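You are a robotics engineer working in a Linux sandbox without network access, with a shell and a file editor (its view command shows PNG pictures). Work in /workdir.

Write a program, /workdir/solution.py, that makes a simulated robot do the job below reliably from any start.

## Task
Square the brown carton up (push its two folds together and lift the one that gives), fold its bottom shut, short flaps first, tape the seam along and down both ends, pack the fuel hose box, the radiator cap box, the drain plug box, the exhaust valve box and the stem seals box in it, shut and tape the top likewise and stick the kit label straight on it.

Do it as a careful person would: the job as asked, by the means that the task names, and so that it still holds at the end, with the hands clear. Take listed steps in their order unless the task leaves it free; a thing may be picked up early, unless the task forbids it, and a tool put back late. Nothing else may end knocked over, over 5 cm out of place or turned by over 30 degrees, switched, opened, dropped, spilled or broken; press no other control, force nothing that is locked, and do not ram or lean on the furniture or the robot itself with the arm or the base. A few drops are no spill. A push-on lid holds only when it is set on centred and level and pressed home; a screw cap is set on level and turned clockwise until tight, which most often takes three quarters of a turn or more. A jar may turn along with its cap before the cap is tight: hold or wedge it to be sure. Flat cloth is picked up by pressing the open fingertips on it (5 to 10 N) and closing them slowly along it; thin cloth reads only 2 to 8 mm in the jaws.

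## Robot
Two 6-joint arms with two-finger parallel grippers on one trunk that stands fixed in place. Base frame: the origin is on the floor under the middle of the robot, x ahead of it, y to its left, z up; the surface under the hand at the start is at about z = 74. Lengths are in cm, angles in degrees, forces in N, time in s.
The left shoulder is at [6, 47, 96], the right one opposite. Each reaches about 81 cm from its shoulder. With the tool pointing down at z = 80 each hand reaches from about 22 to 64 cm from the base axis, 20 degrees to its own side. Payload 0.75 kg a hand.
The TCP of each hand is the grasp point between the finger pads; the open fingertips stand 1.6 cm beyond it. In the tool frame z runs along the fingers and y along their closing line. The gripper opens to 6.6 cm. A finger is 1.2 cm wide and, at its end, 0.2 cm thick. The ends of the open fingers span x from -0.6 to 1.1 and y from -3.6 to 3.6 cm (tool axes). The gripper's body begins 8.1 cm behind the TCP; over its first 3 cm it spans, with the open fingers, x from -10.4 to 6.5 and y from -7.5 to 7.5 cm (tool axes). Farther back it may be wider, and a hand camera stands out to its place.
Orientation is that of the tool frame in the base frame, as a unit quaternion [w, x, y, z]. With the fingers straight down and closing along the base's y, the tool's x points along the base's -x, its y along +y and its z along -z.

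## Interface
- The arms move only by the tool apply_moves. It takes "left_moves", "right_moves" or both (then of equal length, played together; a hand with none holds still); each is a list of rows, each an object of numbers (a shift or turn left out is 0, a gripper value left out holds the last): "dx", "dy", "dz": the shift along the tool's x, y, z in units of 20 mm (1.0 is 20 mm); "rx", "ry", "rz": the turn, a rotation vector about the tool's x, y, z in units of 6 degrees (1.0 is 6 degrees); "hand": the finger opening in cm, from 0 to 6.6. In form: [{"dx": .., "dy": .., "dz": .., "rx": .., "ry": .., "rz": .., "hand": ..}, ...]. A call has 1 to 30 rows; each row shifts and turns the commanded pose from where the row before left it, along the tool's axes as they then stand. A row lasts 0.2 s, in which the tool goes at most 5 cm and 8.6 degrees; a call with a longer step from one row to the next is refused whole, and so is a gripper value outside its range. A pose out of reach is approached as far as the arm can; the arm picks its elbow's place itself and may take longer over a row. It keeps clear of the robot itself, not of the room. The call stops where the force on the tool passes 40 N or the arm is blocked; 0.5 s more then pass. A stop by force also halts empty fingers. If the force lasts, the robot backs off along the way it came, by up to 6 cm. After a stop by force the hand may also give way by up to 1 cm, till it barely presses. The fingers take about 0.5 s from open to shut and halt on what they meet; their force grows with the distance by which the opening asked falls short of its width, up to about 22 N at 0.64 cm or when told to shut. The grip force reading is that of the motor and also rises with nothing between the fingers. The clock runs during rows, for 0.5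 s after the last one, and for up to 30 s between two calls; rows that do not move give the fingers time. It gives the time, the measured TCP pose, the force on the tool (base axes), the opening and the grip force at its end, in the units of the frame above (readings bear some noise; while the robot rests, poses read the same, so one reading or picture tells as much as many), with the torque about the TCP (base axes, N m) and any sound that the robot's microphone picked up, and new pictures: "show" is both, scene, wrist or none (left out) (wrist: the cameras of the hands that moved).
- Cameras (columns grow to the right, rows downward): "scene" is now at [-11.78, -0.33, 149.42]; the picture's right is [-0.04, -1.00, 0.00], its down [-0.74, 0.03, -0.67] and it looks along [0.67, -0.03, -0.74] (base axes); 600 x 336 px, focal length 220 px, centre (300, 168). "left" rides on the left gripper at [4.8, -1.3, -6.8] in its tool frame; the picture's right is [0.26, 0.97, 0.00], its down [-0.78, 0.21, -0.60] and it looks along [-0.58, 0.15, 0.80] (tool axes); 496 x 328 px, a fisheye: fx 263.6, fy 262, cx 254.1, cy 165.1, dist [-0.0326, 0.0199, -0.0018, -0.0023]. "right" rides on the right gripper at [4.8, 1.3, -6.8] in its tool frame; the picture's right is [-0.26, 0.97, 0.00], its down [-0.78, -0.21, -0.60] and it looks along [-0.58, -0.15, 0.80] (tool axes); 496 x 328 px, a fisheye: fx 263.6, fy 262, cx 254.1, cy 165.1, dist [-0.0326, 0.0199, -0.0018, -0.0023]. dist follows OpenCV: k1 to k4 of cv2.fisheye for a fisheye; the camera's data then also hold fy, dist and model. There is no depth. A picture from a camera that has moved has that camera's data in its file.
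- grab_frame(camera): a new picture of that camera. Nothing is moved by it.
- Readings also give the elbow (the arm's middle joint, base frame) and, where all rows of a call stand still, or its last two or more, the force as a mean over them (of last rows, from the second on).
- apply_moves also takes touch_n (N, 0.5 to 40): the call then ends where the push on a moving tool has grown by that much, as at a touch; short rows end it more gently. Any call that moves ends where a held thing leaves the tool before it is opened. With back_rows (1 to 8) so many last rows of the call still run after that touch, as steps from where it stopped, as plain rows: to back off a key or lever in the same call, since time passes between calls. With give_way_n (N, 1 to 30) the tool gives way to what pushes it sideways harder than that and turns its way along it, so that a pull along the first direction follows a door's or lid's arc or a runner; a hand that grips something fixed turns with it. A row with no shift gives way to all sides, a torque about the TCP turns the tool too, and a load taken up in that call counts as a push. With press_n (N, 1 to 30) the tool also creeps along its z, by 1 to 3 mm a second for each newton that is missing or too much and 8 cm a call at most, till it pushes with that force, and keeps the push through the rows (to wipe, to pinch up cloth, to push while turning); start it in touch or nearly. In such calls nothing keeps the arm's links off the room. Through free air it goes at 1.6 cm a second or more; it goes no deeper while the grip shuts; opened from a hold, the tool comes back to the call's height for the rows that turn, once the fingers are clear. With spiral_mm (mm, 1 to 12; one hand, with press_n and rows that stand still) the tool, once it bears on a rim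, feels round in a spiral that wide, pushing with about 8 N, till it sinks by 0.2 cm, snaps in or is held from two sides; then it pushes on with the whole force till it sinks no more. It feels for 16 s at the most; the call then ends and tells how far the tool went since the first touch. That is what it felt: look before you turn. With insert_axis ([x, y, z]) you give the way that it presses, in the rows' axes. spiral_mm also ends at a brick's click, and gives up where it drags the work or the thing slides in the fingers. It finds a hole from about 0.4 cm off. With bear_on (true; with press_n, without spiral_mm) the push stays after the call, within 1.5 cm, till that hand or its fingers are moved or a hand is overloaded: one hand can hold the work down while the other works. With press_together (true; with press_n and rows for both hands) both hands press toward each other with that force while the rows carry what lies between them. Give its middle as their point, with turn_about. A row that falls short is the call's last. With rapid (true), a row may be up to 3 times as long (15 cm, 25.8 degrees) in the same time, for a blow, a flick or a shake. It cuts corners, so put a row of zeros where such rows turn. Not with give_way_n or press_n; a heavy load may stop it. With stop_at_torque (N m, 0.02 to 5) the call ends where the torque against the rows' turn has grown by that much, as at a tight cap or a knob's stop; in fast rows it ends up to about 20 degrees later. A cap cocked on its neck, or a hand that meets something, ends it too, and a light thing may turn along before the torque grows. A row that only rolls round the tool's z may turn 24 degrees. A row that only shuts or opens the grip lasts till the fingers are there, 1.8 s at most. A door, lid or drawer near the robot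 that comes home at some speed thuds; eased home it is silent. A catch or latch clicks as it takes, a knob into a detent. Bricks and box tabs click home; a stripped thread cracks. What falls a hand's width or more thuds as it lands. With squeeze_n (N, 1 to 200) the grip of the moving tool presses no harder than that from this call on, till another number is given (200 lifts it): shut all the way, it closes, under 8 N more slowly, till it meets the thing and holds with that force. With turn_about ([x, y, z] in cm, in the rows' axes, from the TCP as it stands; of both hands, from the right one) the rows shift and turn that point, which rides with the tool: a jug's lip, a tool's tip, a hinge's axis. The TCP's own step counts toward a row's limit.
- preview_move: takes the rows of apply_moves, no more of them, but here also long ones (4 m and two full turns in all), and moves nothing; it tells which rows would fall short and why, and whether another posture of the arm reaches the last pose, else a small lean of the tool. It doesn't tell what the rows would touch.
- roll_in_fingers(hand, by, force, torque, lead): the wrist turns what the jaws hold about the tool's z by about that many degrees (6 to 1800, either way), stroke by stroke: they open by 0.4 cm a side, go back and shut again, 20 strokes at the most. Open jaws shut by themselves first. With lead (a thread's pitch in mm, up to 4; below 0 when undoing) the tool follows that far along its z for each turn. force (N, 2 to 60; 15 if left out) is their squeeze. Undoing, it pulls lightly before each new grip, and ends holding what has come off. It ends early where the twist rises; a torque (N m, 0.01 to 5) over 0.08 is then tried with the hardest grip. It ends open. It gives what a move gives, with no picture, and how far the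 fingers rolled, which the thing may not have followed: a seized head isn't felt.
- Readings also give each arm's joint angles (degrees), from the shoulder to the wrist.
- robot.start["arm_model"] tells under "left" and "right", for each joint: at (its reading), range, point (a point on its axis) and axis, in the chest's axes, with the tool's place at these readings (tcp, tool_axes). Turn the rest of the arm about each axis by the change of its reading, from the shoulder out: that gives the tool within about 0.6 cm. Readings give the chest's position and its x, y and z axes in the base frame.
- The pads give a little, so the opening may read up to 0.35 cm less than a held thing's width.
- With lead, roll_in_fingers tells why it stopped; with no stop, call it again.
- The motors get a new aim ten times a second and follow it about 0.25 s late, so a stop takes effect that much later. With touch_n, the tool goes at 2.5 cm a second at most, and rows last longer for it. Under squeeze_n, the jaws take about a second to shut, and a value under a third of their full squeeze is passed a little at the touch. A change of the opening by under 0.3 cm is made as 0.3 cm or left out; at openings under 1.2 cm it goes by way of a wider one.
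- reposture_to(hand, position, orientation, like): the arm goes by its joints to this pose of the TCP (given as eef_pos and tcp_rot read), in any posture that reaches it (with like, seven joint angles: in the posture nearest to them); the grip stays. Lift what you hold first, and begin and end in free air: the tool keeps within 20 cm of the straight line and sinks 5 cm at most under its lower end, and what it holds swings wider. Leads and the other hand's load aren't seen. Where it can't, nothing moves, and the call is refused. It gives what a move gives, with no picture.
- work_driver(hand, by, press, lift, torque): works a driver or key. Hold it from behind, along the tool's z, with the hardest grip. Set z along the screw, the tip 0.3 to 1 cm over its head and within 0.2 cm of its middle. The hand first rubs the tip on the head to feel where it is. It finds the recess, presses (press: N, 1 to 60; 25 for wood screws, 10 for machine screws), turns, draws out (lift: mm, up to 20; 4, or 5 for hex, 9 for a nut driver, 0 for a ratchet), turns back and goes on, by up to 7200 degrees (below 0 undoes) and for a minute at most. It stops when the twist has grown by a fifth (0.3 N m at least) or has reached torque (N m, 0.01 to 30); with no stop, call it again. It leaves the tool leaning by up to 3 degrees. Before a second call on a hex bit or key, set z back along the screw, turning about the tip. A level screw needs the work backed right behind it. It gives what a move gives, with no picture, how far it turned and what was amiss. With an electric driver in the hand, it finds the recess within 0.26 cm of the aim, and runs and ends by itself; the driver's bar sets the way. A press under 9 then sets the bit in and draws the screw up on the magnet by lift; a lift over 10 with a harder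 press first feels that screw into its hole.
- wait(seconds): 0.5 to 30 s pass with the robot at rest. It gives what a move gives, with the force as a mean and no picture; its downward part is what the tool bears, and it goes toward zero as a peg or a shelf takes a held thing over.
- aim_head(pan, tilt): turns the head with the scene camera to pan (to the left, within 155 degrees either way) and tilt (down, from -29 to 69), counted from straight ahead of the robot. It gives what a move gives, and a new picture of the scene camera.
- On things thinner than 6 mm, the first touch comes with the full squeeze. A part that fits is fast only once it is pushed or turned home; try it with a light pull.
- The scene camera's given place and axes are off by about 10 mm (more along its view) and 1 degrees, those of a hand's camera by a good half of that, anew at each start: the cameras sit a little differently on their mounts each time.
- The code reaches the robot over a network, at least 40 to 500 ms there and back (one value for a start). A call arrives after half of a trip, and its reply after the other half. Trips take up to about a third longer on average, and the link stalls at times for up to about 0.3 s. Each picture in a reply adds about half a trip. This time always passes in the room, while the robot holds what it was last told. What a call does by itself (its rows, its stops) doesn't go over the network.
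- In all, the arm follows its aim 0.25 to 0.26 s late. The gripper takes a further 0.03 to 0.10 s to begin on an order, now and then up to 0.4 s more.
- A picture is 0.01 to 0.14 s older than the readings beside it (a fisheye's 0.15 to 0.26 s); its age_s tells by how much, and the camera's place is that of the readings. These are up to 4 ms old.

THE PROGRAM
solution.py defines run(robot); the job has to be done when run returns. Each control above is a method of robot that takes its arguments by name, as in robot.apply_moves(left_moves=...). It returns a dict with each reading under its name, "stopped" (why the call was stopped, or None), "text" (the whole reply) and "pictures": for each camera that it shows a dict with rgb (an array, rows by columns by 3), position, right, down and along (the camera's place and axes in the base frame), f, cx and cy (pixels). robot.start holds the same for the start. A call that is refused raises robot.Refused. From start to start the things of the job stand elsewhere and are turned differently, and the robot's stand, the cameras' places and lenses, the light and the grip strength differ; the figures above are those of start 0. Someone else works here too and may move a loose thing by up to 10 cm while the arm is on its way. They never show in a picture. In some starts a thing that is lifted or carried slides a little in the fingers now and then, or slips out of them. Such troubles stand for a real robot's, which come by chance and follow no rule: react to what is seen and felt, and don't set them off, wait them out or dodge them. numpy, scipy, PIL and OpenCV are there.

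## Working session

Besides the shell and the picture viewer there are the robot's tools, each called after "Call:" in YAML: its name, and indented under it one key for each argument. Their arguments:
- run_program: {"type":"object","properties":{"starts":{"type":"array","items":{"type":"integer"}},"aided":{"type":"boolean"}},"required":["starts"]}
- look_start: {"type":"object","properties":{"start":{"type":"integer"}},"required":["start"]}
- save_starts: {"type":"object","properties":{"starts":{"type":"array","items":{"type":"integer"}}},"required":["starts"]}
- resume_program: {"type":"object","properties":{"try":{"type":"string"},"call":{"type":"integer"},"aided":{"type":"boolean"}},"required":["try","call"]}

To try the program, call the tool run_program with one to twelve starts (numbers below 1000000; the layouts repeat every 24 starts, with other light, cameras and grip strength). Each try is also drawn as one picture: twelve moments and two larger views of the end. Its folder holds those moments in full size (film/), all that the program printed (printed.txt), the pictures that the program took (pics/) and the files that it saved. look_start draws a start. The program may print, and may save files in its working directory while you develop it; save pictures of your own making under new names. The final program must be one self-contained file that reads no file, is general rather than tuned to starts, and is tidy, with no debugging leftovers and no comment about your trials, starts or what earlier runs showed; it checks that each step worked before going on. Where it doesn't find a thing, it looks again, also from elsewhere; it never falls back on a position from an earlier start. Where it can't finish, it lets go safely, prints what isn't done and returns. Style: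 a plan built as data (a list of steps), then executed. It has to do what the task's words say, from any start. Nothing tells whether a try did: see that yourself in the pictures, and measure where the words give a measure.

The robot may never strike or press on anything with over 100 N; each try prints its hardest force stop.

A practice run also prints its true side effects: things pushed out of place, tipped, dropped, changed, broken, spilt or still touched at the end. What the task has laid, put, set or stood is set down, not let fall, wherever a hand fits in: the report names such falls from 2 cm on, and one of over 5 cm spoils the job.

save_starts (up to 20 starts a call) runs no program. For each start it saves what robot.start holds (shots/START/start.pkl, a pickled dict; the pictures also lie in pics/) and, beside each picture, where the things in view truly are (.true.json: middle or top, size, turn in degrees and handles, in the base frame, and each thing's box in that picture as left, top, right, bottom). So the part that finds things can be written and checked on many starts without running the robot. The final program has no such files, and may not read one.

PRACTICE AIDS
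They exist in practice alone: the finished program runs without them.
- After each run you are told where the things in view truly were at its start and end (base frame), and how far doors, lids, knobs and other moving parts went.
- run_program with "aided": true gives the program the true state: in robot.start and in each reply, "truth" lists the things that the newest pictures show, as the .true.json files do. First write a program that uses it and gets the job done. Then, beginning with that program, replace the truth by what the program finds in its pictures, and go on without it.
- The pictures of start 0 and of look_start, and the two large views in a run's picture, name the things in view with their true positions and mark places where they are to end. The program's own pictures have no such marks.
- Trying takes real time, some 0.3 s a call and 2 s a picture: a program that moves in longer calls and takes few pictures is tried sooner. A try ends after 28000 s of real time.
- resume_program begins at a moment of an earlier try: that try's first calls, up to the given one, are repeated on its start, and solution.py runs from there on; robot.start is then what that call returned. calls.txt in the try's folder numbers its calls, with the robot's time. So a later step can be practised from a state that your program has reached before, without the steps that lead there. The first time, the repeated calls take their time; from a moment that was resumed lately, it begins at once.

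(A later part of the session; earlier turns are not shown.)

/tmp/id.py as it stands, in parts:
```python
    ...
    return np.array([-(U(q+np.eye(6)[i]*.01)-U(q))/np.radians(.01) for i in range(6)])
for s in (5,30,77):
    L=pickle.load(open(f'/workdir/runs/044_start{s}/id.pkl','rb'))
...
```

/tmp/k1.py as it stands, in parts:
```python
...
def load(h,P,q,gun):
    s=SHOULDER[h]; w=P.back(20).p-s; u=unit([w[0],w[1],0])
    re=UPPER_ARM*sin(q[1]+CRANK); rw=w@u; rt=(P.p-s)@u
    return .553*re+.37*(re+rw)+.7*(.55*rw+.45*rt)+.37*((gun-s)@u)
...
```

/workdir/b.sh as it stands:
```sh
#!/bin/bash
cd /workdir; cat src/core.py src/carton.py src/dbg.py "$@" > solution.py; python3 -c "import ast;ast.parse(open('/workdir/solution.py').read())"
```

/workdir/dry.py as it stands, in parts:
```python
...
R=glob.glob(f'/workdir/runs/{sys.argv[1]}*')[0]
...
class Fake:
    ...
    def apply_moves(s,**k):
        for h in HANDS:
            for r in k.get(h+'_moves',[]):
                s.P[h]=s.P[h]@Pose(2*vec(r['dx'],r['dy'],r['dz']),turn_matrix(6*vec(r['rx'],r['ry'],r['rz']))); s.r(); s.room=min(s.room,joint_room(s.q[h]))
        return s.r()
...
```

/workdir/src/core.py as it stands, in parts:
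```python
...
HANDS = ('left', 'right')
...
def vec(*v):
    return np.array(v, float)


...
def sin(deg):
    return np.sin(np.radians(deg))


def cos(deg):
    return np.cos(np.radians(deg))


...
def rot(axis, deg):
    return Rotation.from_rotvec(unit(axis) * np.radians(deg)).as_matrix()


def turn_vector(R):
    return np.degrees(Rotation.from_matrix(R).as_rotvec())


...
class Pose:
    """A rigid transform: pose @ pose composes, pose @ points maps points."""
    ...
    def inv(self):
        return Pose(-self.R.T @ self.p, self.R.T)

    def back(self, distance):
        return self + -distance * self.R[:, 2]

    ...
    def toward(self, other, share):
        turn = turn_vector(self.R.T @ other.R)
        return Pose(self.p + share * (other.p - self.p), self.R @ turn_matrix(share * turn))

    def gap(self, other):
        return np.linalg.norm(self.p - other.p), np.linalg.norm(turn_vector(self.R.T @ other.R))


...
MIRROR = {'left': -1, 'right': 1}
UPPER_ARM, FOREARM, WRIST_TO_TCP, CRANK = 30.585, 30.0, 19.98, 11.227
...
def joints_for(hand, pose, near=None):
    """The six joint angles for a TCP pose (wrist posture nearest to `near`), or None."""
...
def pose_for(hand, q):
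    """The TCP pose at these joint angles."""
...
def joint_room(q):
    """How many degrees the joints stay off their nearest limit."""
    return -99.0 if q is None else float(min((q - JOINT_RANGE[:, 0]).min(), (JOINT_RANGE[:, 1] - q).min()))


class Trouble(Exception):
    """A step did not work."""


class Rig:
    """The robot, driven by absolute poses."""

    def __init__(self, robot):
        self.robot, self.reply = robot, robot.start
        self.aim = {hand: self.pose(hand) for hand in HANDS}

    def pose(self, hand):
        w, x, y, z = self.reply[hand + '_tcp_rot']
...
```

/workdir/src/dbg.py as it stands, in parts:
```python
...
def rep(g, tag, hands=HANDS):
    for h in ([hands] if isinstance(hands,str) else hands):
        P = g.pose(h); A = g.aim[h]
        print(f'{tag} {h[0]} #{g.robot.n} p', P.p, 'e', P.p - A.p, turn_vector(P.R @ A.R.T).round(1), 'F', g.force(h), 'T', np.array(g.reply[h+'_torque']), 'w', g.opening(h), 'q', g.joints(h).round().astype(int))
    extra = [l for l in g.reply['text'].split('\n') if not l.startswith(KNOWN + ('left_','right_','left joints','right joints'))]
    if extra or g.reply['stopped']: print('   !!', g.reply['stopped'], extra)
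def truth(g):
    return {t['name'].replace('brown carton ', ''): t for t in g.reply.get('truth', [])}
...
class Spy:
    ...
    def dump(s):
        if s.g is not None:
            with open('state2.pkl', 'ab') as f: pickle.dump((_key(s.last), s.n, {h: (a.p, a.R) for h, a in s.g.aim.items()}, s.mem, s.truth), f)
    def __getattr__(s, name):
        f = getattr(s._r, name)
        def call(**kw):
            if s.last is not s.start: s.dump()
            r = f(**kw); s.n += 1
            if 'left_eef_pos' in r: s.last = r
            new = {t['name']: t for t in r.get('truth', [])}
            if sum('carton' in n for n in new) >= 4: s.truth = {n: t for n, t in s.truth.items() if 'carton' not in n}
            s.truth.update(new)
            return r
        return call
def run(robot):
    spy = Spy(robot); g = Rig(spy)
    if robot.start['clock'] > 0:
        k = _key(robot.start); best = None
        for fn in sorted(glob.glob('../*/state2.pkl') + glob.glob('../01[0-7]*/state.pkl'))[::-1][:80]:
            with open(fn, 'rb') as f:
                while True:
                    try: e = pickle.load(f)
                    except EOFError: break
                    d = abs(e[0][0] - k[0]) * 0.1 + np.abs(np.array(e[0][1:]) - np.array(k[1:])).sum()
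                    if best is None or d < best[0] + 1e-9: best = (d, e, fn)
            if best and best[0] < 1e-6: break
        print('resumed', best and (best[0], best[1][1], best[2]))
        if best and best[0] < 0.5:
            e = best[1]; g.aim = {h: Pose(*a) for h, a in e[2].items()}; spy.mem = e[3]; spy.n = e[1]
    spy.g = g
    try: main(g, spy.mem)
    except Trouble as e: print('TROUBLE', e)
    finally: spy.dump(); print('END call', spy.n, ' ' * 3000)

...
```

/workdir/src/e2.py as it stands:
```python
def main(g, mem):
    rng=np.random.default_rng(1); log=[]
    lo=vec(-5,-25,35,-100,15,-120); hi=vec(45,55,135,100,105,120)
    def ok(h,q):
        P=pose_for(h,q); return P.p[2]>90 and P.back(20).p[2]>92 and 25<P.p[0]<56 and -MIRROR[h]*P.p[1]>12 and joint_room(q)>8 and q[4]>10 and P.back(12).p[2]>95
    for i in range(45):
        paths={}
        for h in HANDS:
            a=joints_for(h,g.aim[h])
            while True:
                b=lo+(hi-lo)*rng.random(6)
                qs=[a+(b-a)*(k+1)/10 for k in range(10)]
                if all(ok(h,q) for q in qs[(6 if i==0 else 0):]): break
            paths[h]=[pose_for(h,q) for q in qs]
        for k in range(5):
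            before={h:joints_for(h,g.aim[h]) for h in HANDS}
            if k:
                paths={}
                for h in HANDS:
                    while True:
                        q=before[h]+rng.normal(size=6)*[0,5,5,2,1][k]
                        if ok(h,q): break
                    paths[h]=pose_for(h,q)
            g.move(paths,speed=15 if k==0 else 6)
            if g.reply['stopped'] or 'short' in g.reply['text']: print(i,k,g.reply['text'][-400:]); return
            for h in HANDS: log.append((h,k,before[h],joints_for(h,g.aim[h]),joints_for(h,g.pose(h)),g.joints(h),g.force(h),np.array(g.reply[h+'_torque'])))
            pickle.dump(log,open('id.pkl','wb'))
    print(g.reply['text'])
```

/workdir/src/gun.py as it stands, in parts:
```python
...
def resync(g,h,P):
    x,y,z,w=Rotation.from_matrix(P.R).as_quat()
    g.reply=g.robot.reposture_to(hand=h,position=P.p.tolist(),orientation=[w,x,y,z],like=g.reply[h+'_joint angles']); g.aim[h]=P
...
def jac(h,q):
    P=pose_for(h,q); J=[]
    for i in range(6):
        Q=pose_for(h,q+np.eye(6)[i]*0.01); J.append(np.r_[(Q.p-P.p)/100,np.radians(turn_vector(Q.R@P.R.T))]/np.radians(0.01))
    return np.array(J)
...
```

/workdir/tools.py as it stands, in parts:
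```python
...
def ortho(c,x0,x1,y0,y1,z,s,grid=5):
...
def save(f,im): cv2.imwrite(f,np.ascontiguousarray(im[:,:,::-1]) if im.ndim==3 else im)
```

```bash
cd /workdir && cat > /tmp/id2.py <<'EOF'
exec(open('/tmp/id.py').read().split('for s in')[0])
np.set_printoptions(precision=1,suppress=True,linewidth=170)
L=pickle.load(open(f'/workdir/runs/044_start5/id.pkl','rb'))
for h in HANDS:
    D=[e for e in L if e[0]==h]
    E=np.array([np.r_[pose_for(h,e[4]).p-pose_for(h,e[3]).p,turn_vector(pose_for(h,e[4]).R@pose_for(h,e[3]).R.T)] for e in D])
    print(h); print(E.reshape(15,15,6).mean(1).T)
for e in D[:12]: print(e[1],e[3].round(),'mv',(e[3]-e[2]).round(),'dq',e[4]-e[3])
EOF
python3 /tmp/id2.py
```

```text
left
[[ 0.1  0.   0.1  0.3 -0.   0.1 -0.1 -0.1 -0.  -0.1 -0.2 -0.2  0.3  0.3  0.4]
 [ 0.   0.1  0.1  0.1  0.1  0.3  0.2  0.2  0.2 -0.1 -0.2 -0.1 -0.2 -0.2  0. ]
 [-0.4 -0.6 -0.5 -0.4 -0.5 -0.7 -0.3  0.   0.1  0.  -0.2  0.1 -0.2 -0.2 -0. ]
 [-0.6  0.2  0.   0.1 -0.2 -0.3 -0.4 -0.2 -0.4  0.2 -0.7 -0.4 -0.2  0.1 -0.3]
 [ 0.4  0.7  0.8  0.6  0.9  0.9  0.9  0.5  0.3  0.7  0.7  0.7  1.2  1.2  1. ]
 [ 0.1  0.1  0.   0.1  0.1  0.3  0.1  0.2 -0.   0.2  0.2  0.2 -0.1  0.2  0.1]]
right
[[-0.1  0.1 -0.1 -0.2 -0.3 -0.1 -0.3 -0.1 -0.1 -0.4 -0.3 -0.1 -0.3  0.1 -0.2]
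 [-0.5 -0.4 -0.1 -0.4 -0.4 -0.4 -0.3 -0.5 -0.8 -0.1 -0.7 -0.4 -0.1 -0.2 -0.3]
 [-0.7 -0.  -0.2 -0.4 -0.5 -0.3 -0.5 -0.3 -0.2 -0.5 -0.1 -0.4  0.3 -0.2  0.2]
 [ 1.1  0.5  0.4  1.   0.8  0.6  0.8  0.2  0.7  0.5  0.7  0.6  0.6  0.2  0.5]
 [ 0.9  0.4  0.7  0.6  0.5  0.5  0.6  0.8  0.5  0.7  0.5  0.8  0.3  0.7  0.3]
 [-0.  -0.1 -0.  -0.1 -0.1  0.1 -0.2 -0.3 -0.1 -0.2 -0.1 -0.2 -0.   0.1 -0.1]]
0 [  5.  -4. 110. -44.  59. 115.] mv [-58. -36.  47. -44. -26.  52.] dq [-0.5  1.4 -0.3  2.  -0.4 -1. ]
1 [ 16. -10. 108. -34.  62. 119.] mv [11. -6. -2. 10.  3.  3.] dq [-1.   0.6  1.1  1.5 -0.8 -0.9]
2 [ 15. -14. 108. -33.  62. 116.] mv [-0. -5. -0.  0.  0. -3.] dq [-0.8  0.9  1.   1.4 -0.7 -0.3]
3 [ 17. -16. 109. -33.  60. 116.] mv [ 2. -2.  2. -0. -2. -1.] dq [-1.   0.5  0.3  1.6 -0.6 -0.4]
4 [ 17. -16. 108. -33.  61. 115.] mv [ 0.  1. -2.  0.  1. -0.] dq [-1.  -0.3  1.5  1.2 -1.2 -0.4]
0 [  4.   7.  36. -48.  53. -95.] mv [ -13.   22.  -72.  -14.   -8. -210.] dq [-1.9 -0.8  1.2  2.3 -0.3  0.3]
1 [ 13.   6.  32. -47.  52. -90.] mv [ 9. -1. -3.  1. -1.  4.] dq [-2.3 -0.3 -0.1  2.9  0.3 -0.8]
2 [  6.   9.  28. -49.  50. -88.] mv [-6.  3. -4. -3. -2.  3.] dq [-2.  -0.8  0.9  2.7 -0.3 -0.1]
3 [  6.   7.  26. -46.  50. -88.] mv [ 0. -2. -2.  3. -0. -0.] dq [-2.3  0.2  0.7  2.9 -0.3 -0.1]
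4 [  7.   6.  25. -47.  50. -86.] mv [ 1. -1. -1. -1. -0.  2.] dq [-2.8  0.3  0.7  3.3 -0.2 -0.3]
0 [ 24. -12. 130. -69.  61. -85.] mv [ 16. -19. 106. -22.  11.   1.] dq [-0.3  0.3  0.2  1.  -1.   0.1]
1 [ 26. -18. 126. -67.  63. -87.] mv [ 3. -6. -4.  2.  2. -2.] dq [-0.6  0.1  1.2  0.9 -0.9 -0.1]
```

```bash
cd /workdir && python3 - <<'EOF'
s=open('src/e2.py').read()
s=s.replace("        paths={}\n        for h in HANDS:\n            a=","        paths={}\n        for h in HANDS:\n            if i%15==0: resync(g,h,g.aim[h])\n            a=").replace("    print(g.reply['text'])\n","")
open('src/e2.py','w').write(s)
EOF
./b.sh src/gun.py src/e2.py
```

```text
(no output)
```

Call:
run_program:
  starts: [5]
  aided: true

```text
start 5: the program ran to its end; ended at 627 s after 246 calls; force stops 0; side effects: none; picture: runs/045_start5/film.png
truly, at the start (base frame, cm): brown carton middle [38.5, 8.5, 74.2], turned -90.0 degrees; fuel hose box middle [31.5, 28.2, 76.0], turned 21.0 degrees; brown carton inside top [34.0, 8.5, 82.8], turned -90.0 degrees; radiator cap box middle [42.8, 32.2, 76.0], turned 180.0 degrees; drain plug box middle [57.0, 28.3, 75.3], turned -42.0 degrees; exhaust valve box middle [46.1, 44.4, 75.4], turned -96.0 degrees; stem seals box middle [26.6, 38.4, 75.1], turned 62.0 degrees; kit label middle [53.5, -40.5, 81.5], turned -90.0 degrees; brown carton back bottom flap middle [29.1, -8.5, 75.2], turned to 0.0 degrees (shut 90.0, open 0.0); brown carton back wall middle [38.5, -8.5, 75.2], turned to 178.0 degrees (shut 90.0, open 0.0); brown carton front bottom flap middle [29.1, 8.5, 74.2], turned to 0.0 degrees (shut 90.0, open 0.0); brown carton left bottom flap middle [29.5, 12.0, 74.9], turned to 0.0 degrees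 (shut 90.0, open 0.0); brown carton left wall middle [38.5, 12.0, 74.9], turned to 2.0 degrees (shut 90.0, open 0.0); brown carton back top flap middle [47.9, -8.5, 75.2], turned to 0.0 degrees (shut 90.0, open 0.0); brown carton front top flap middle [47.9, 8.5, 74.2], turned to 0.0 degrees (shut 90.0, open 0.0); brown carton left top flap middle [47.5, 12.0, 74.9], turned to 0.0 degrees (shut 90.0, open 0.0)
truly, at the end (base frame, cm): brown carton middle [38.5, 8.5, 74.2], turned -90.0 degrees; fuel hose box middle [31.5, 28.2, 76.0], turned 21.0 degrees; brown carton inside top [34.0, 8.5, 82.8], turned -90.0 degrees; radiator cap box middle [42.8, 32.2, 76.0], turned 180.0 degrees; drain plug box middle [57.0, 28.3, 75.3], turned -42.0 degrees; exhaust valve box middle [46.1, 44.4, 75.4], turned -96.0 degrees; stem seals box middle [26.6, 38.4, 75.1], turned 62.0 degrees; kit label middle [53.5, -40.5, 81.5], turned -90.0 degrees
truly, parts that move: brown carton back bottom flap turns from 90 (shut) to 0 (open) degrees: 0 at the start, 0 to 0 on the way, 0 at the end; brown carton back wall turns from 90 (shut) to 0 (open) degrees: 178 at the start, 178 to 178 on the way, 178 at the end; brown carton front bottom flap turns from 90 (shut) to 0 (open) degrees: 0 at the start, 0 to 0 on the way, 0 at the end; brown carton left bottom flap turns from 90 (shut) to 0 (open) degrees: 0 at the start, 0 to 0 on the way, 0 at the end; brown carton left wall turns from 90 (shut) to 0 (open) degrees: 2 at the start, 2 to 2 on the way, 2 at the end; brown carton back top flap turns from 90 (shut) to 0 (open) degrees: 0 at the start, 0 to 0 on the way, 0 at the end; brown carton front top flap turns from 90 (shut) to 0 (open) degrees: 0 at the start, 0 to 0 on the way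, 0 at the end; brown carton left top flap turns from 90 (shut) to 0 (open) degrees: 0 at the start, 0 to 0 on the way, 0 at the end
```

```bash
cd /workdir && sed -i 's/044_start/045_start/; s/(5,30,77)/(5,)/' /tmp/id.py /tmp/id2.py; python3 /tmp/id.py | head -2; python3 /tmp/id2.py | head -14
```

```text
5 l | [0.03 0.18] r0.22 | [0.62 0.41 0.52 0.55] r0.33 | [-1.18 -0.86  2.19  2.24] r0.52 | [0.11 0.4 ] r0.74 | [0.28 0.3 ] r0.34 | [-0.06  0.21] r0.77 
5 r | [0.07 0.15] r0.20 | [0.3  0.54 0.87 0.43] r0.37 | [-1.24 -0.41  2.56  1.36] r0.48 | [-0.1   0.25] r0.48 | [0.13 0.25] r0.28 | [0.03 0.26] r0.46 
left
[[ 0.3  0.4  0.4  0.9  0.2  0.3  0.2  0.2  0.6  0.2  0.   0.   0.7  0.7  0.9]
 [-0.1 -0.1 -0.1 -0.3 -0.   0.1 -0.  -0.1 -0.3 -0.3 -0.   0.  -0.4 -0.4 -0.3]
 [-0.9 -1.3 -1.3 -1.1 -1.1 -1.2 -0.8 -0.6 -0.3 -0.6 -0.8 -0.7 -1.2 -1.1 -0.7]
 [-0.   0.8  0.8  0.7  0.4  0.2  0.2  0.3  0.1  0.7 -0.1  0.3  0.5  0.8  0.4]
 [ 1.2  1.5  1.8  1.4  1.7  1.6  1.6  1.1  1.   1.2  1.2  1.2  1.9  1.6  1.5]
 [ 0.1  0.1 -0.   0.1  0.1  0.1 -0.   0.  -0.2  0.   0.2  0.1 -0.2  0.1  0. ]]
right
[[ 0.3  0.3 -0.1  0.1 -0.1  0.5  0.2  0.6  0.8  0.1  0.4  0.6  0.2  0.9  0.5]
 [ 0.   0.1 -0.   0.1 -0.   0.3  0.1  0.2  0.3  0.2 -0.   0.2  0.2  0.7  0.3]
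 [-1.1 -0.9 -1.3 -0.7 -0.9 -1.  -0.9 -1.1 -0.5 -0.8 -0.7 -1.  -0.6 -1.1 -0.6]
 [-0.2 -0.8 -1.  -0.3 -0.6 -0.5 -0.3 -0.9 -0.4 -0.7 -0.3 -0.2 -0.3 -0.7 -0.4]
 [ 1.7  1.1  1.4  1.4  1.2  1.3  1.3  1.5  1.2  1.5  1.   1.2  0.7  1.1  0.8]
 [-0.  -0.   0.  -0.  -0.   0.2  0.  -0.1 -0.   0.   0.   0.   0.2  0.1  0.1]]
```

```bash
cd /workdir && cat > /tmp/id3.py <<'EOF'
exec(open('/tmp/id.py').read().split('for s in')[0])
L=pickle.load(open(f'/workdir/runs/045_start5/id.pkl','rb'))
def feats(h,q):
    def U(q):
        P=pose_for(h,q); return vec(UPPER_ARM*cos(q[1]+CRANK),FOREARM*cos(q[1]+q[2]),20*P.R[2,2],20*P.R[2,0])/30
    return np.array([-(U(q+np.eye(6)[i]*.01)-U(q))/np.radians(.01) for i in range(6)])
for hs in (['left'],['right'],HANDS):
    D=[];prev=[]
    for h in hs:
        d=[e for e in L if e[0]==h]; D+=d[1:]; prev+=[e[4] for e in d[:-1]]
    prev=np.array(prev); A=np.array([e[3] for e in D]); M=np.array([e[4] for e in D]); F=np.array([feats(e[0],e[3]) for e in D]); k=np.array([e[1] for e in D])
    for i in range(6):
        def res(x):
            s=F[:,i]@x[:4]; f=x[4]+x[5]*np.abs(s)
            return np.r_[np.clip(prev[:,i],A[:,i]+s-f,A[:,i]+s+f)-M[:,i],0.05*x]
        r=least_squares(res,vec(.1,.1,.1,0,.3,.1),loss='soft_l1',f_scale=.2); e=r.fun[:-6]
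        print(hs[0][0] if len(hs)==1 else 'b',i,r.x,'res by k',vec(*[np.sqrt(np.mean(e[k==j]**2)) for j in range(5)]))
EOF
python3 /tmp/id3.py
```

```text
l 0 [0.   0.   0.   0.   0.16 0.  ] res by k [0.18 0.23 0.25 0.2  0.19]
l 1 [1.13 0.77 0.63 0.14 0.39 0.51] res by k [0.28 0.26 0.33 0.29 0.19]
l 2 [ 0.    0.12 -0.54 -0.42  0.41  0.65] res by k [0.56 0.5  0.64 0.61 0.56]
l 3 [ 0.    0.    0.82  0.21  0.24 -0.06] res by k [0.58 0.55 0.56 0.53 0.54]
l 4 [ 0.    0.    0.71 -0.49  0.2   0.28] res by k [0.28 0.35 0.35 0.25 0.3 ]
l 5 [ 0.    0.    0.   -0.52  0.31 -0.09] res by k [0.63 0.76 0.65 0.59 0.69]
r 0 [0.   0.   0.   0.   0.17 0.  ] res by k [0.3  0.27 0.2  0.35 0.29]
r 1 [1.18 0.66 0.62 0.12 0.65 0.26] res by k [0.35 0.34 0.31 0.29 0.26]
r 2 [ 0.    0.38 -0.28 -0.19  0.28  0.47] res by k [0.4  0.57 0.53 0.47 0.52]
r 3 [0.   0.   0.75 0.03 0.13 0.32] res by k [0.45 0.4  0.32 0.47 0.31]
r 4 [ 0.    0.    0.51  0.09  0.26 -0.6 ] res by k [0.3  0.29 0.26 0.23 0.31]
r 5 [ 0.    0.    0.   -0.41  0.11  0.75] res by k [0.42 0.5  0.39 0.37 0.38]
b 0 [0.   0.   0.   0.   0.17 0.  ] res by k [0.25 0.25 0.23 0.28 0.24]
b 1 [1.17 0.72 0.61 0.1  0.49 0.43] res by k [0.32 0.3  0.33 0.3  0.23]
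b 2 [ 0.    0.26 -0.26 -0.18  0.4   0.25] res by k [0.49 0.56 0.6  0.58 0.58]
b 3 [0.   0.   0.79 0.13 0.2  0.07] res by k [0.53 0.48 0.46 0.51 0.44]
b 4 [ 0.    0.    0.61 -0.25  0.22  0.05] res by k [0.3  0.32 0.32 0.27 0.32]
b 5 [ 0.    0.    0.   -0.46  0.21  0.29] res by k [0.54 0.64 0.55 0.5  0.55]
```

```bash
cd /workdir && cat > /tmp/id4.py <<'EOF'
exec(open('/tmp/id.py').read().split('for s in')[0])
np.set_printoptions(precision=1,suppress=True,linewidth=170)
L=pickle.load(open(f'/workdir/runs/045_start5/id.pkl','rb'))
D=[e for e in L if e[0]=='right']
for e in D[:10]+D[55:70]: print(e[1],e[3].round().astype(int),'mv',(e[3]-e[2]).round().astype(int),'dq',e[4]-e[3])
EOF
python3 /tmp/id4.py
```

```text
0 [  5  -4 110 -44  59 115] mv [-58 -36  47 -44 -26  52] dq [ 0.1  2.1 -0.4  0.7  0.4 -0.6]
1 [ 16 -10 108 -34  62 119] mv [11 -6 -2 10  3  3] dq [-0.1  1.5  0.8  0.2  0.2 -0.4]
2 [ 15 -14 108 -33  62 116] mv [ 0 -5  0  0  0 -3] dq [ 0.1  1.7  1.  -0.2 -0.   0.4]
3 [ 17 -16 109 -33  60 116] mv [ 2 -2  2  0 -2 -1] dq [-0.   1.4  0.3  0.1  0.2  0.4]
4 [ 17 -16 108 -33  61 115] mv [ 0  1 -2  0  1  0] dq [-0.2  0.6  1.6 -0.2 -0.8  0.7]
0 [  4   7  36 -48  53 -95] mv [ -13   22  -72  -14   -8 -210] dq [0.2 0.4 0.3 0.3 0.4 0.2]
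1 [ 13   6  32 -47  52 -90] mv [ 9 -1 -3  1 -1  4] dq [-0.3  1.1 -1.3  1.   0.8 -1.2]
2 [  6   9  28 -49  50 -88] mv [-6  3 -4 -3 -2  3] dq [-0.   0.1  0.6  0.8  0.2 -0.3]
3 [  6   7  26 -46  50 -88] mv [ 0 -2 -2  3  0  0] dq [-0.1  2.3 -0.7  0.9  0.5 -1.2]
4 [  7   6  25 -47  50 -86] mv [ 1 -1 -1 -1  0  2] dq [-0.1  1.9  0.2  0.1  0.3 -0.2]
0 [ 11  -8  84  -3 102  61] mv [-10  -4 -34  68  44 -18] dq [ 0.1  1.1  1.4 -0.3 -0.3  0.1]
1 [ 13 -10  81  -3 106  64] mv [ 2 -1 -3  0  5  3] dq [-0.1  1.2  1.4 -0.2 -0.3 -0.2]
2 [ 17  -3  74  -5 104  62] mv [ 4  7 -7 -2 -2 -2] dq [-0.  -0.4  1.4  0.2  0.4  0.4]
3 [ 14  -1  72  -8 102  61] mv [-2  2 -2 -2 -2 -2] dq [ 0.1 -0.5  1.4  0.3  0.3  0.2]
4 [ 15  -2  73  -9 102  62] mv [ 1 -2  1 -2  0  1] dq [-0.2  1.1  0.6  0.3  0.1 -0.1]
0 [  5  -4 123  86  29 -14] mv [-10  -2  50  96 -73 -76] dq [-0.   1.5  0.2 -1.3  0.2  1. ]
1 [  9  -6 130  85  25 -12] mv [ 4 -2  6 -1 -4  2] dq [-0.3  1.4  0.6  0.4  0.  -0.6]
2 [  9  -9 134  86  28 -14] mv [ 0 -3  5  1  2 -2] dq [-0.1  1.2  0.4 -0.2 -0.4  0.3]
3 [ 10  -7 134  83  28 -14] mv [ 1  3  0 -3  1  0] dq [-0.3 -0.5  0.9 -0.3 -0.4  0.1]
4 [ 10  -5 133  83  29 -16] mv [ 0  2 -1  0  0 -2] dq [-0.2 -0.6  1.5 -0.5 -0.4  0.4]
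0 [ 33 -18  99  13  82 107] mv [ 23 -13 -34 -70  53 122] dq [ 0.4  1.   1.3 -0.3 -0.2  0.5]
1 [ 30 -21  97  14  81 110] mv [-4 -2 -3  1 -1  3] dq [ 0.8  1.2  0.9 -0.8  0.3  0.6]
2 [ 28 -24  97   7  75 112] mv [-2 -3  1 -7 -6  3] dq [ 0.7  1.1  0.2 -0.3  0.7  0.3]
3 [ 29 -24  95   6  76 116] mv [ 1  0 -2 -1  1  4] dq [ 0.3  0.8  1.2 -0.3  0.1  0.4]
4 [ 30 -25  94   6  77 119] mv [ 1 -1 -1  0  0  2] dq [ 0.5  0.8  1.4 -0.6 -0.2  0.3]
```

```bash
cd /workdir && cat > /tmp/id5.py <<'EOF'
exec(open('/tmp/id.py').read().split('for s in')[0])
L=pickle.load(open(f'/workdir/runs/045_start5/id.pkl','rb'))
def arms(h,q):
    P=pose_for(h,q); u=vec(cos(MIRROR[h]*q[0]),sin(MIRROR[h]*q[0]),0)
    return sin(q[1]+CRANK), sin(q[1]+q[2]), P.R[:,2]@u
D=[];dirs=[]
for h in HANDS:
    d=[e for e in L if e[0]==h]; s=np.zeros(6)
    for e in d: s=np.clip(s+(e[3]-e[2])/vec(.2,1.2,.6,.3,.3,.3),-1,1); dirs.append(s); D.append(e)
dirs=np.array(dirs); U=np.array([arms(e[0],e[3]) for e in D]); J=np.array([jac(e[0],e[3]) for e in D]); dq=np.array([e[4]-e[3] for e in D])
W=np.r_[[100*np.pi/180]*3,[0.3]*3]
def model(x):
    d=np.zeros_like(dq)
    ge=x[0]*U[:,1]+x[1]*U[:,2]; gs=x[2]*U[:,0]+x[3]*U[:,1]+x[4]*U[:,2]
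    d[:,1]=gs-dirs[:,1]*(x[5]+x[6]*abs(gs)); d[:,2]=ge-dirs[:,2]*(x[7]+x[8]*abs(ge))
    d[:,0]=-dirs[:,0]*x[9]; d[:,3]=-dirs[:,3]*x[10]-x[13]*J[:,3,2]*5; d[:,4]=-dirs[:,4]*x[11]-x[14]*J[:,4,2]*5; d[:,5]=-dirs[:,5]*x[12]
    return d
res=lambda x:(np.einsum('ni,nij->nj',model(x)-dq,J)*W)
r=least_squares(lambda x:res(x).ravel(),np.full(15,.3)); print(r.x)
print('before',np.sqrt((res(np.zeros(15))**2).mean(0)),'after',np.sqrt((res(r.x)**2).mean(0)), 'max',abs(res(r.x)).max(0))
EOF
python3 /tmp/id5.py
```

```text
[ 0.44  0.01  1.13  0.68  0.29  0.39  0.53 -0.06  1.21  0.16  0.18  0.17  0.16  0.41  0.13]
before [0.7  0.33 1.1  0.23 0.47 0.09] after [0.18 0.12 0.19 0.07 0.09 0.05] max [0.59 0.36 0.67 0.22 0.36 0.2 ]
```

```bash
cd /workdir && cat > /tmp/o.py <<'EOF'
import sys; sys.path.insert(0,'/workdir')
from tools import *
ims=[]
for s in range(24):
    c=load(f'shots/{s}/pics/000_scene.png'); im=ortho(c,12,88,-65,58,75,3.2,20); cv2.putText(im,str(s),(150,235),0,0.7,(255,255,0),2); ims.append(im)
save('v/a.png',np.vstack([np.hstack(ims[i:i+4]) for i in range(0,24,4)]))
EOF
python3 /tmp/o.py
```

```text
(no output)
```

View /workdir/v/a.png

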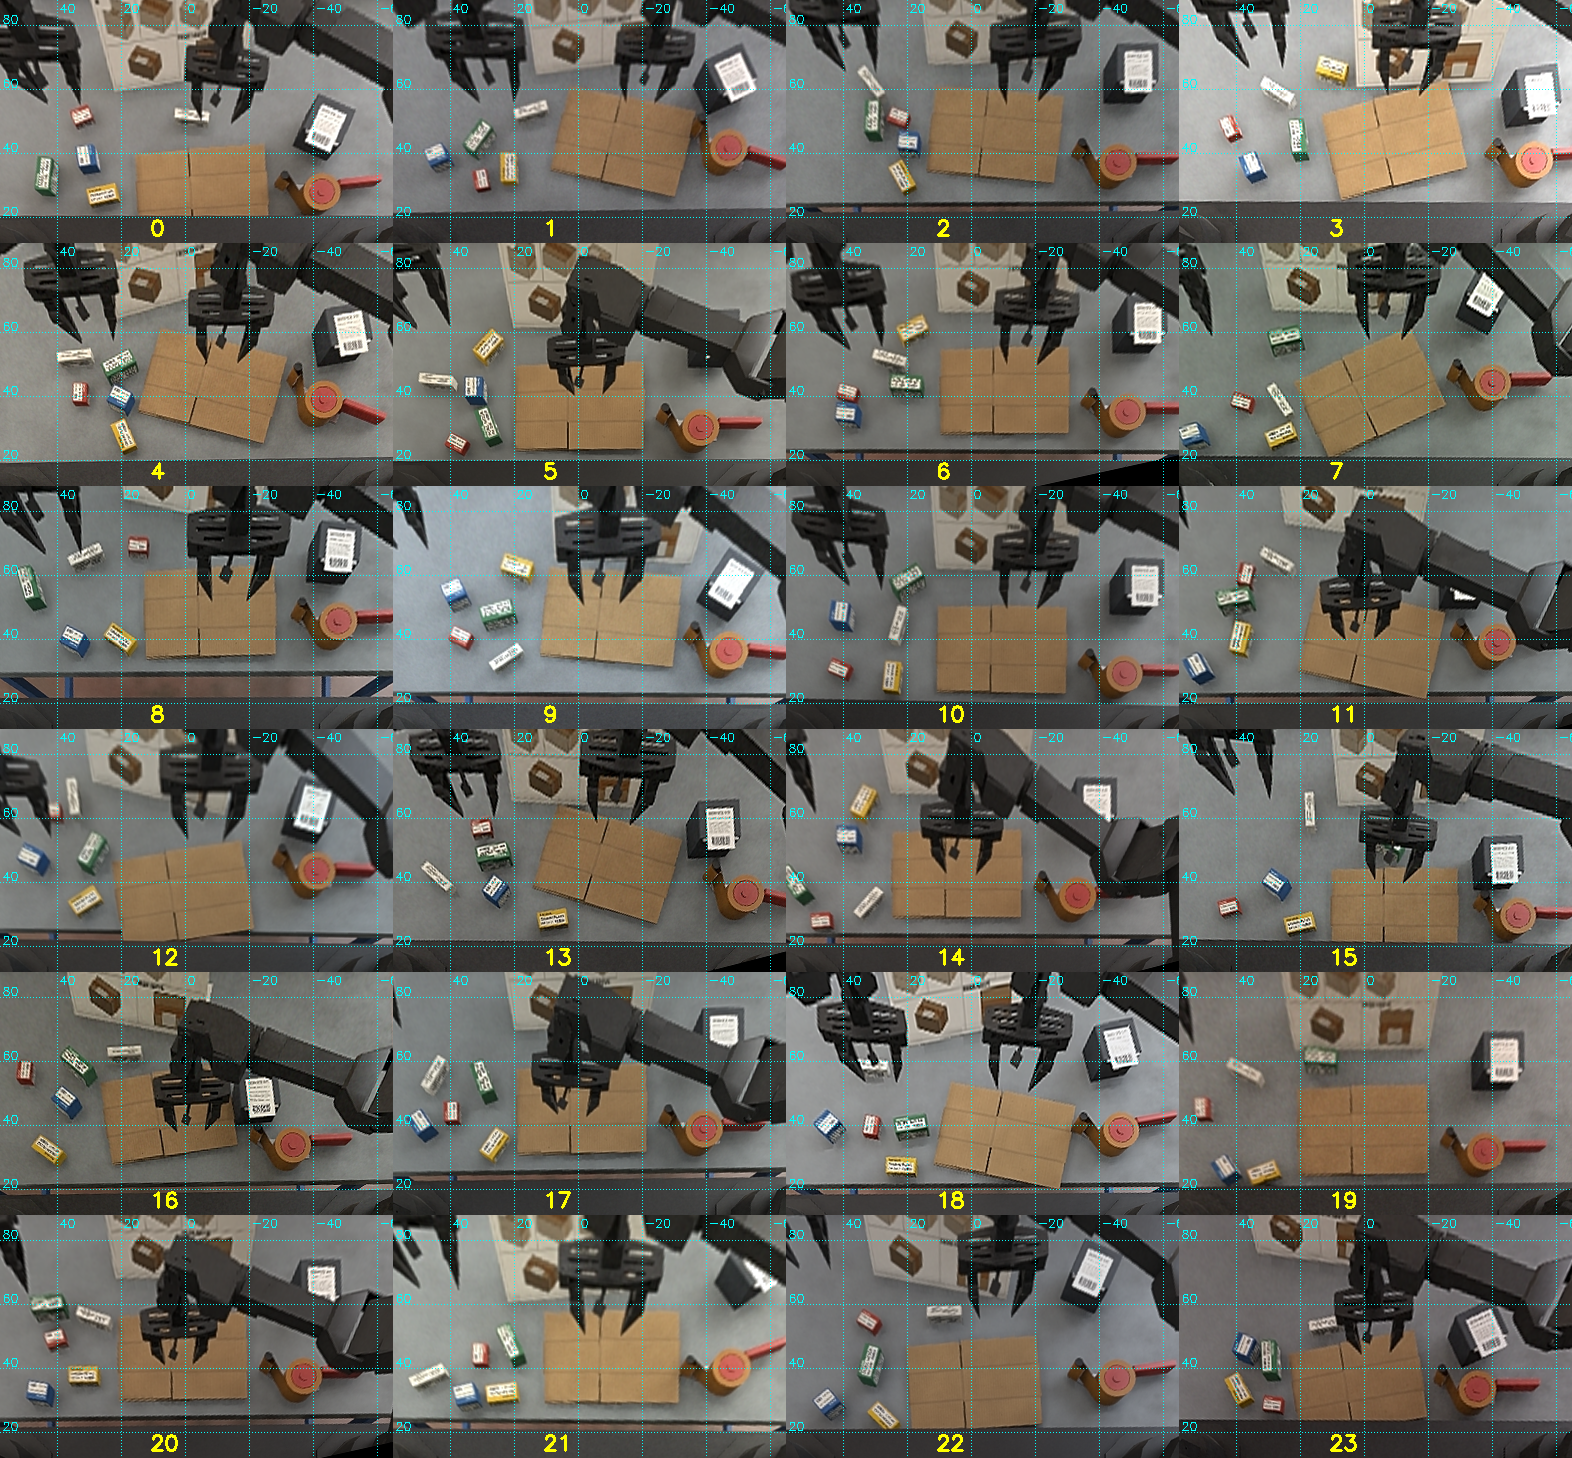

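```bash
cd /workdir && python3 - <<'EOF'
s=open('src/core.py').read()
a=s.index('class Rig:')
s=s[:a]+'''def sag_and_friction(hand, q, load):
    """Per joint, in degrees: how far gravity bends it off its command, and how far friction holds it back."""
    m = MIRROR[hand]
    fore = rot(Z, m * q[0]) @ rot(Y, q[1] + q[2])
    tool = pose_for(hand, q).R[:, 2]
    levers = vec(sin(q[1] + CRANK), sin(q[1] + q[2]), tool @ rot(Z, m * q[0]) @ X)
    shoulder = levers @ (vec(1.13, 0.68, 0.29) + load * vec(0.29, 0.29, 0.19))
    elbow = levers @ (vec(0, 0.44, 0) + load * vec(0, 0.29, 0.19))
    droop = np.cross(Z, tool)
    sag = vec(0, shoulder, elbow, 0.4 * m * droop @ fore[:, 2], 0.13 * droop @ fore @ rot(Z, m * q[3]) @ Y, 0)
    return sag, vec(0.15, 0.35 + 0.48 * abs(shoulder), 0.1 + 0.8 * abs(elbow), 0.15, 0.15, 0.15)


class Rig:
    """The robot, driven by absolute poses; the commands lead the soft joints by their sag and friction."""

    def __init__(self, robot):
        self.robot, self.reply = robot, robot.start
        self.load = dict.fromkeys(HANDS, 0.0)
        self.heard = ''
        self._rebase()

    def _rebase(self):
        self.aim = {hand: self.pose(hand) for hand in HANDS}
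        self.sent = dict(self.aim)
        self.lead = {hand: np.zeros(6) for hand in HANDS}

    def pose(self, hand):
        w, x, y, z = self.reply[hand + '_tcp_rot']
        return Pose(self.reply[hand + '_eef_pos'], Rotation.from_quat([x, y, z, w]).as_matrix())

    def joints(self, hand):
        return np.delete(self.reply[hand + '_joint angles'], 2)

    def force(self, hand):
        return np.array(self.reply[hand + '_force'])

    def opening(self, hand):
        return self.reply[hand + '_gripper_width']

    def lag(self, hand):
        """By how much something holds the hand back from its aim."""
        return self.pose(hand).p - self.aim[hand].p

    def anchor(self, hand, pose):
        """Goes to a pose in free air by an absolute command, from which later rows count."""
        q = joints_for(hand, pose)
        sent = pose_for(hand, q - sag_and_friction(hand, q, self.load[hand])[0])
        x, y, z, w = Rotation.from_matrix(sent.R).as_quat()
        self.reply = self.robot.reposture_to(hand=hand, position=sent.p.tolist(), orientation=[w, x, y, z],
                                             like=np.insert(q, 2, 0).tolist())
        self.aim[hand], self.sent[hand], self.lead[hand] = pose, sent, np.zeros(6)

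    def _command(self, hand, track):
        """The commands that make the hand follow a track of poses."""
        q, commands = joints_for(hand, self.aim[hand], self.joints(hand)), []
        for pose in track:
            before, q = q, joints_for(hand, pose, q)
            if joint_room(q) < 2:
                raise Trouble(f'the {hand} hand cannot reach {np.round(pose.p)} {q}')
            sag, friction = sag_and_friction(hand, q, self.load[hand])
            self.lead[hand] = np.clip(self.lead[hand] + (q - before) / 0.25, -1, 1)
            commands.append(pose_for(hand, q - sag + friction * self.lead[hand]))
        return commands

    def move(self, paths, speed=15.0, spin=35.0, grip=None, rest=0, **options):
        """Leads each hand of `paths` through its poses, in step; tells why it stopped early, if it did."""
        paths = {hand: [self.aim[hand]] + (path if isinstance(path, list) else [path]) for hand, path in paths.items()}
        tracks = in_step(paths, 0.2 * speed, 0.2 * spin)
        commands = in_step({hand: [self.sent[hand]] + self._command(hand, tracks[hand]) for hand in paths}, 4.8, 8.3)
        rows = {}
        for hand, poses in commands.items():
            poses = [self.sent[hand]] + poses + poses[-1:] * rest
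            rows[hand] = [self._row(a.inv() @ b, (grip or {}).get(hand)) for a, b in zip(poses, poses[1:])]
            self.aim[hand], self.sent[hand] = paths[hand][-1], poses[-1]
        self.heard = ''
        for first in range(0, len(poses) - 1, 30):
            self.reply = self.robot.apply_moves(**{hand + '_moves': rows[hand][first:first + 30] for hand in rows}, **options)
            self.heard += ' '.join(line for line in self.reply['text'].splitlines() if line.startswith('heard'))
            if self.reply['stopped']:
                self._rebase()
                return self.reply['stopped']
        return None

    @staticmethod
    def _row(step, opening):
        row = dict(zip(('dx', 'dy', 'dz', 'rx', 'ry', 'rz'), map(float, [*step.p / 2, *turn_vector(step.R) / 6])))
        return row if opening is None else {**row, 'hand': float(opening)}

    def grip(self, openings, **options):
        return self.move({hand: self.aim[hand] for hand in openings}, grip=openings, rest=1, **options)
'''
s=s.replace('''class Trouble(''','''def in_step(paths, shift, turn):
    """Cuts the hands' paths into equally many steps of at most this shift and turn."""
    steps = {hand: [] for hand in paths}
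    for leg in range(1, max(map(len, paths.values()))):
        ends = {hand: (path[min(leg, len(path)) - 1], path[min(leg, len(path) - 1)]) for hand, path in paths.items()}
        count = max(1, int(np.ceil((np.array([a.gap(b) for a, b in ends.values()]) / (shift, turn)).max() - 1e-6)))
        for hand, (a, b) in ends.items():
            steps[hand] += [a.toward(b, (i + 1) / count) for i in range(count)]
    return steps


class Trouble(''')
open('src/core.py','w').write(s)
s=open('src/dbg.py').read()
s=s.replace("s.mem, s.truth), f)","s.mem, s.truth, {h: (a.p, a.R) for h, a in s.g.sent.items()}, s.g.lead, s.g.load), f)")
s=s.replace("spy.mem = e[3]; spy.n = e[1]","spy.mem = e[3]; spy.n = e[1]\n            if len(e) > 5: g.sent = {h: Pose(*a) for h, a in e[5].items()}; g.lead, g.load = e[6:8]\n            else: g.sent = dict(g.aim)")
s=s.replace("            if s.last is not s.start: s.dump()\n","").replace("            s.truth.update(new)\n","            s.truth.update(new); s.dump()\n")
s=s.replace("print(f'{tag} {h[0]} #{g.robot.n} p', P.p, 'e', P.p - A.p, turn_vector(P.R @ A.R.T).round(1), 'F', g.force(h), 'T', np.array(g.reply[h+'_torque']), 'w', g.opening(h), 'q', g.joints(h).round().astype(int))",
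"print(f'{tag} {h[0]} t{g.reply[\"clock\"]:.0f} e', (P.p - A.p).round(1), 'F', g.force(h).round(), 'w', g.opening(h), end='  ')\n    print()")
open('src/dbg.py','w').write(s)
s=open('dry.py').read()
s=s.replace("    def __getattr__","    def reposture_to(s,hand,position,orientation,**k):\n        w,x,y,z=orientation; s.P[hand]=Pose(position,Rotation.from_quat([x,y,z,w]).as_matrix()); s.q[hand]=None; return s.r()\n    def __getattr__")
open('dry.py','w').write(s)
EOF
sed -n '/^def main/,$p' runs/012_start5/solution.py; sed -n '/^def main/,$p' runs/014_start5/solution.py; grep "T:" runs/012_start5/printed.txt | cut -c1-120; grep "T:" runs/014_start5/printed.txt | cut -c1-120
```

```text
def main(g, mem):
    g.move({'right':Pose([30,-30,100],DOWN)}); snap(g); tr(g)
    c=true_carton(g); C=Pose([*c.pose.p[:2],74],rot(Z,heading(c.pose.R[:,0])-90))
    def RL(t): return frame([0, -sin(t), -cos(t)], x=-Y)
    def RR(t): return frame([0.0, sin(t), -cos(t)], x=[0,-cos(t),-sin(t)])
    L = C@tip_at([1, 21.7, -0.8], RL(25))
    R = C@tip_at([1, -22.0, -0.3], RR(45))
    g.move({'left': L + 12*Z, 'right': R + 12*Z}, grip={'left': 2.5, 'right': 2.5}, squeeze_n=200)
    # first shift the carton away from the gun
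    P=C@tip_at([-3,0,-0.3],DOWN)
    g.move({'right':[P+8*Z,P]},speed=8,grip={'right':6.6}); rep(g,'press','right')
    D=Pose([44.5,0,74])
    P=D@tip_at([-3,0,-0.3],DOWN); g.move({'right':P},speed=6); rep(g,'drag','right'); tr(g)
    g.move({'right':[P+10*Z,R+12*Z]},grip={'right':2.5}); snap(g); tr(g)
    c=true_carton(g); C=Pose([*c.pose.p[:2],74],rot(Z,heading(c.pose.R[:,0])-90)); mem['C']=(C.p,C.R)
    L = C@tip_at([-0.5, 21.7, -0.8], RL(25))
    R = C@tip_at([-0.5, -22.0, -0.3], RR(45))
    g.move({'left': [L+8*Z,L], 'right': [R+8*Z,R]}, speed=8); rep(g, 'down'); tr(g)
    def at(a,push,up,t): return C@tip_at(vec(-0.5,-3.5-17*cos(a)+push,17*sin(a)+up),RR(t))
    for a,push,up,t in [(2,2,-0.9,45),(2,3.5,-0.5,45),(2,3.7,1,45),(6,3.7,1,45),(12,3.5,1,45),(20,2.5,0.5,40),(30,2,0,35),(45,1.7,-1,30),(60,1.7,-2,30),(75,1.7,-2,35),(90,1.7,-2,40)]:
        P={'right':at(a,push,up,t)}
        if a==45: P['left']=C@tip_at([-0.5, 22.2, -0.4], RL(43))
        g.move(P, speed=4); rep(g, f'a{a}','right'); tr(g)
        if a in (6,): snap(g,'left','right','scene')
        if a in (45,90): snap(g)
    g.move({'right':at(90,-4,-2,40)}, speed=4); tr(g)
def main(g, mem):
    g.robot.n=60
    c=true_carton(g); tr(g)
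    C=Pose([*c.pose.p[:2],74+8.85],rot(Z,heading(c.pose.R[:,0])-90))
    a=g.aim['left']
    g.move({'right':g.aim['right']+vec(0.5,-0.3,1)})
    g.move({'left':[a+vec(0,2,1.5),a+vec(0,4,10)]},grip={'left':6.6}); rep(g,'away','left'); tr(g)
    RLh=frame(-Y,x=-X); RRh=frame(Y,x=-Z)
    def L(d): return tip_at([0,12.35+d,0],RLh)
    def R(d): return tip_at([0,-12.35-d,0],RRh)
    g.move({'left':[C@L(4)+3*Z,C@L(3),C@L(0)]}); rep(g,'wall','left'); tr(g); snap(g)
    def RR(t): return frame([0.0, sin(t), -cos(t)], x=[0,-cos(t),-sin(t)])
    for y,z,t in [(-13.5,9,50),(-14.5,7,70),(-14,4,90),(-13.5,0,90),(-12,0,90)]:
        g.move({'right':C@tip_at([0,y,z],RR(t))},speed=6); rep(g,'slide','right'); tr(g)
    g.move({'right':C@R(-1.2),'left':C@L(-1.2)},grip={'right':5}); rep(g,'pinch'); tr(g); snap(g)
    D=Pose([38,2,74+19])
    g.move({'right':[C@R(-1.2)+8*Z,D@R(-1.2)],'left':[C@L(-1.2)+8*Z,D@L(-1.2)]},speed=8); rep(g,'lift'); tr(g)
    E=D.turned(Y,90)
    g.move({'right':E@R(-1.2),'left':E@L(-1.2)},spin=25); rep(g,'rot'); tr(g); snap(g)
    E=E+-5.6*Z
    g.move({'right':E@R(-1.2),'left':E@L(-1.2)},speed=5); rep(g,'down'); tr(g)
    g.move({'right':E@R(1),'left':E@L(1)},speed=5);  tr(g)
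    g.move({'right':E@R(8),'left':E@L(8)},speed=5);  tr(g); 
    g.reply=g.robot.wait(seconds=10); snap(g); tr(g)
     T: p [35.43  2.18 74.72] u [0.13 0.99 0.  ] w [ 0.99 -0.13  0.  ] sq 2.0 bot[r0 b0 l0] top[r-0 b0]
     T: p [43.46  0.84 74.7 ] u [ 0.03  1.   -0.  ] w [ 1.   -0.03  0.  ] sq 2.0 bot[f0 r0 b0 l0] top[f0 b0]
     T: p [43.81 -1.55 74.7 ] u [0.02 1.   0.  ] w [ 1.   -0.02 -0.  ] sq 2.0 bot[f0 r0 b0 l0] top[l0]
     T: p [43.81 -1.55 74.69] u [0.02 1.   0.  ] w [ 1.   -0.02 -0.  ] sq 2.0 bot[f0 r0 b0 l0] top[r-0 l0]
     T: p [44.14 -0.31 74.7 ] u [0.01 1.   0.01] w [ 1.   -0.01  0.  ] sq 2.1 bot[r0 b0 l0] top[r-0 b0 l0]
     T: p [44.51  0.17 74.72] u [0.01 1.   0.01] w [ 1.   -0.01 -0.  ] sq 2.0 bot[r0 b0 l0] top[r0 b0 l0]
     T: p [44.45  0.23 74.72] u [0.01 1.   0.01] w [ 1.   -0.01 -0.01] sq 2.1 bot[r0 b0 l0] top[f0 r0 l0]
     T: p [44.48  0.25 74.96] u [0.01 1.   0.01] w [ 1.   -0.01 -0.  ] sq 3.8 bot[r0 b0 l0] top[f0 r0 l0]
     T: p [44.5   0.38 75.98] u [0.01 1.   0.01] w [ 1.   -0.01 -0.  ] sq 10.8 bot[r0 b0 l0] top[r0 l0]
     T: p [44.5   0.54 76.74] u [0.01 1.   0.01] w [ 1.   -0.01  0.  ] sq 15.9 bot[r0 b0 l0] top[r0 l0]
     T: p [44.51  0.9  77.76] u [0.01 1.   0.01] w [ 1.   -0.01 -0.  ] sq 23.4 bot[r0 b0 l0] top[r0 l0]
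     T: p [44.65  2.1  79.59] u [0.04 1.   0.04] w [ 1.   -0.04  0.  ] sq 36.2 bot[r0 b0 l0] top[r0 l0]
     T: p [44.74  3.88 81.55] u [0.04 1.   0.04] w [ 1.   -0.04  0.  ] sq 54.0 bot[r0 l0] top[r0 b0 l0]
     T: p [44.85  6.31 82.94] u [0.04 1.   0.05] w [ 1.   -0.04  0.  ] sq 73.2 bot[r0 l0] top[r0 b0 l0]
     T: p [44.71  8.81 83.48] u [0.06 1.   0.05] w [ 1.   -0.06  0.  ] sq 92.5 bot[r0 l0] top[r0 b0 l0]
     T: p [44.52  6.13 83.  ] u [0.06 1.   0.05] w [ 1.   -0.06  0.  ] sq 73.9 bot[r0 b0 l0] top[r0 b0 l0]
     T: p [44.7   8.85 83.48] u [0.06 1.   0.05] w [ 1.   -0.06 -0.  ] sq 92.7 bot[r0 b0 l0] top[r0 b0 l0]
     T: p [42.6  11.41 82.45] u [ 0.01  1.   -0.  ] w [ 1.   -0.01 -0.  ] sq 72.3 bot[r0 b0 l0] top[r0 b0 l0]
     T: p [42.2  10.99 82.26] u [ 0.07  1.   -0.  ] w [ 1.   -0.07  0.  ] sq 68.7 bot[r0 l0] top[r0 b0 l0]
     T: p [41.8  10.56 82.39] u [0.1 1.  0. ] w [ 1.  -0.1 -0. ] sq 70.9 bot[r0 b0 l0] top[r0 b0 l0]
     T: p [41.3   9.88 82.63] u [0.1  0.99 0.  ] w [ 0.99 -0.1  -0.  ] sq 76.0 bot[r0 b0 l0] top[r0 b0 l0]
     T: p [41.24  9.64 82.57] u [ 0.1  1.  -0. ] w [ 1.  -0.1 -0. ] sq 75.6 bot[r0 b0 l0] top[r0 b0 l0]
     T: p [41.24  9.25 82.35] u [ 0.09  1.   -0.  ] w [ 1.   -0.09  0.  ] sq 70.0 bot[r0 b0 l0] top[r0 b0 l0]
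     T: p [41.67  9.77 82.56] u [ 0.07  1.   -0.  ] w [ 1.   -0.07 -0.  ] sq 74.3 bot[r0 b0 l0] top[r0 b0 l0]
     T: p [42.84  9.88 82.82] u [ 0.03  1.   -0.  ] w [ 1.   -0.03  0.  ] sq 84.9 bot[r0 b0 l0] top[r0 b0 l0]
     T: p [36.4   2.86 91.07] u [-0.02  1.    0.01] w [ 1.    0.02 -0.01] sq 90.5 bot[r0 l0] top[r0 b0 l0]
     T: p [38.23  2.63 95.66] u [0.13 0.99 0.07] w [-0.01  0.08 -1.  ] sq 104.0 bot[r0 l0] top[r0 b0 l0]
     T: p [38.15  2.62 91.11] u [0.12 0.99 0.05] w [-0.    0.05 -1.  ] sq 103.0 bot[r0 l0] top[f0 r0 b0 l0]
     T: p [37.06  2.48 87.72] u [ 0.01  1.   -0.  ] w [ 0. -0. -1.] sq 70.0 bot[r-0 b0 l0] top[r0 b1 l0]
     T: p [36.8   2.5  87.64] u [-0.01  1.   -0.  ] w [ 0. -0. -1.] sq 68.3 bot[r-0 b0 l0] top[r0 b0 l0]
     T: p [36.8   2.5  87.64] u [-0.01  1.   -0.  ] w [ 0. -0. -1.] sq 68.3 bot[r-0 l0] top[r0 b0 l0]
```

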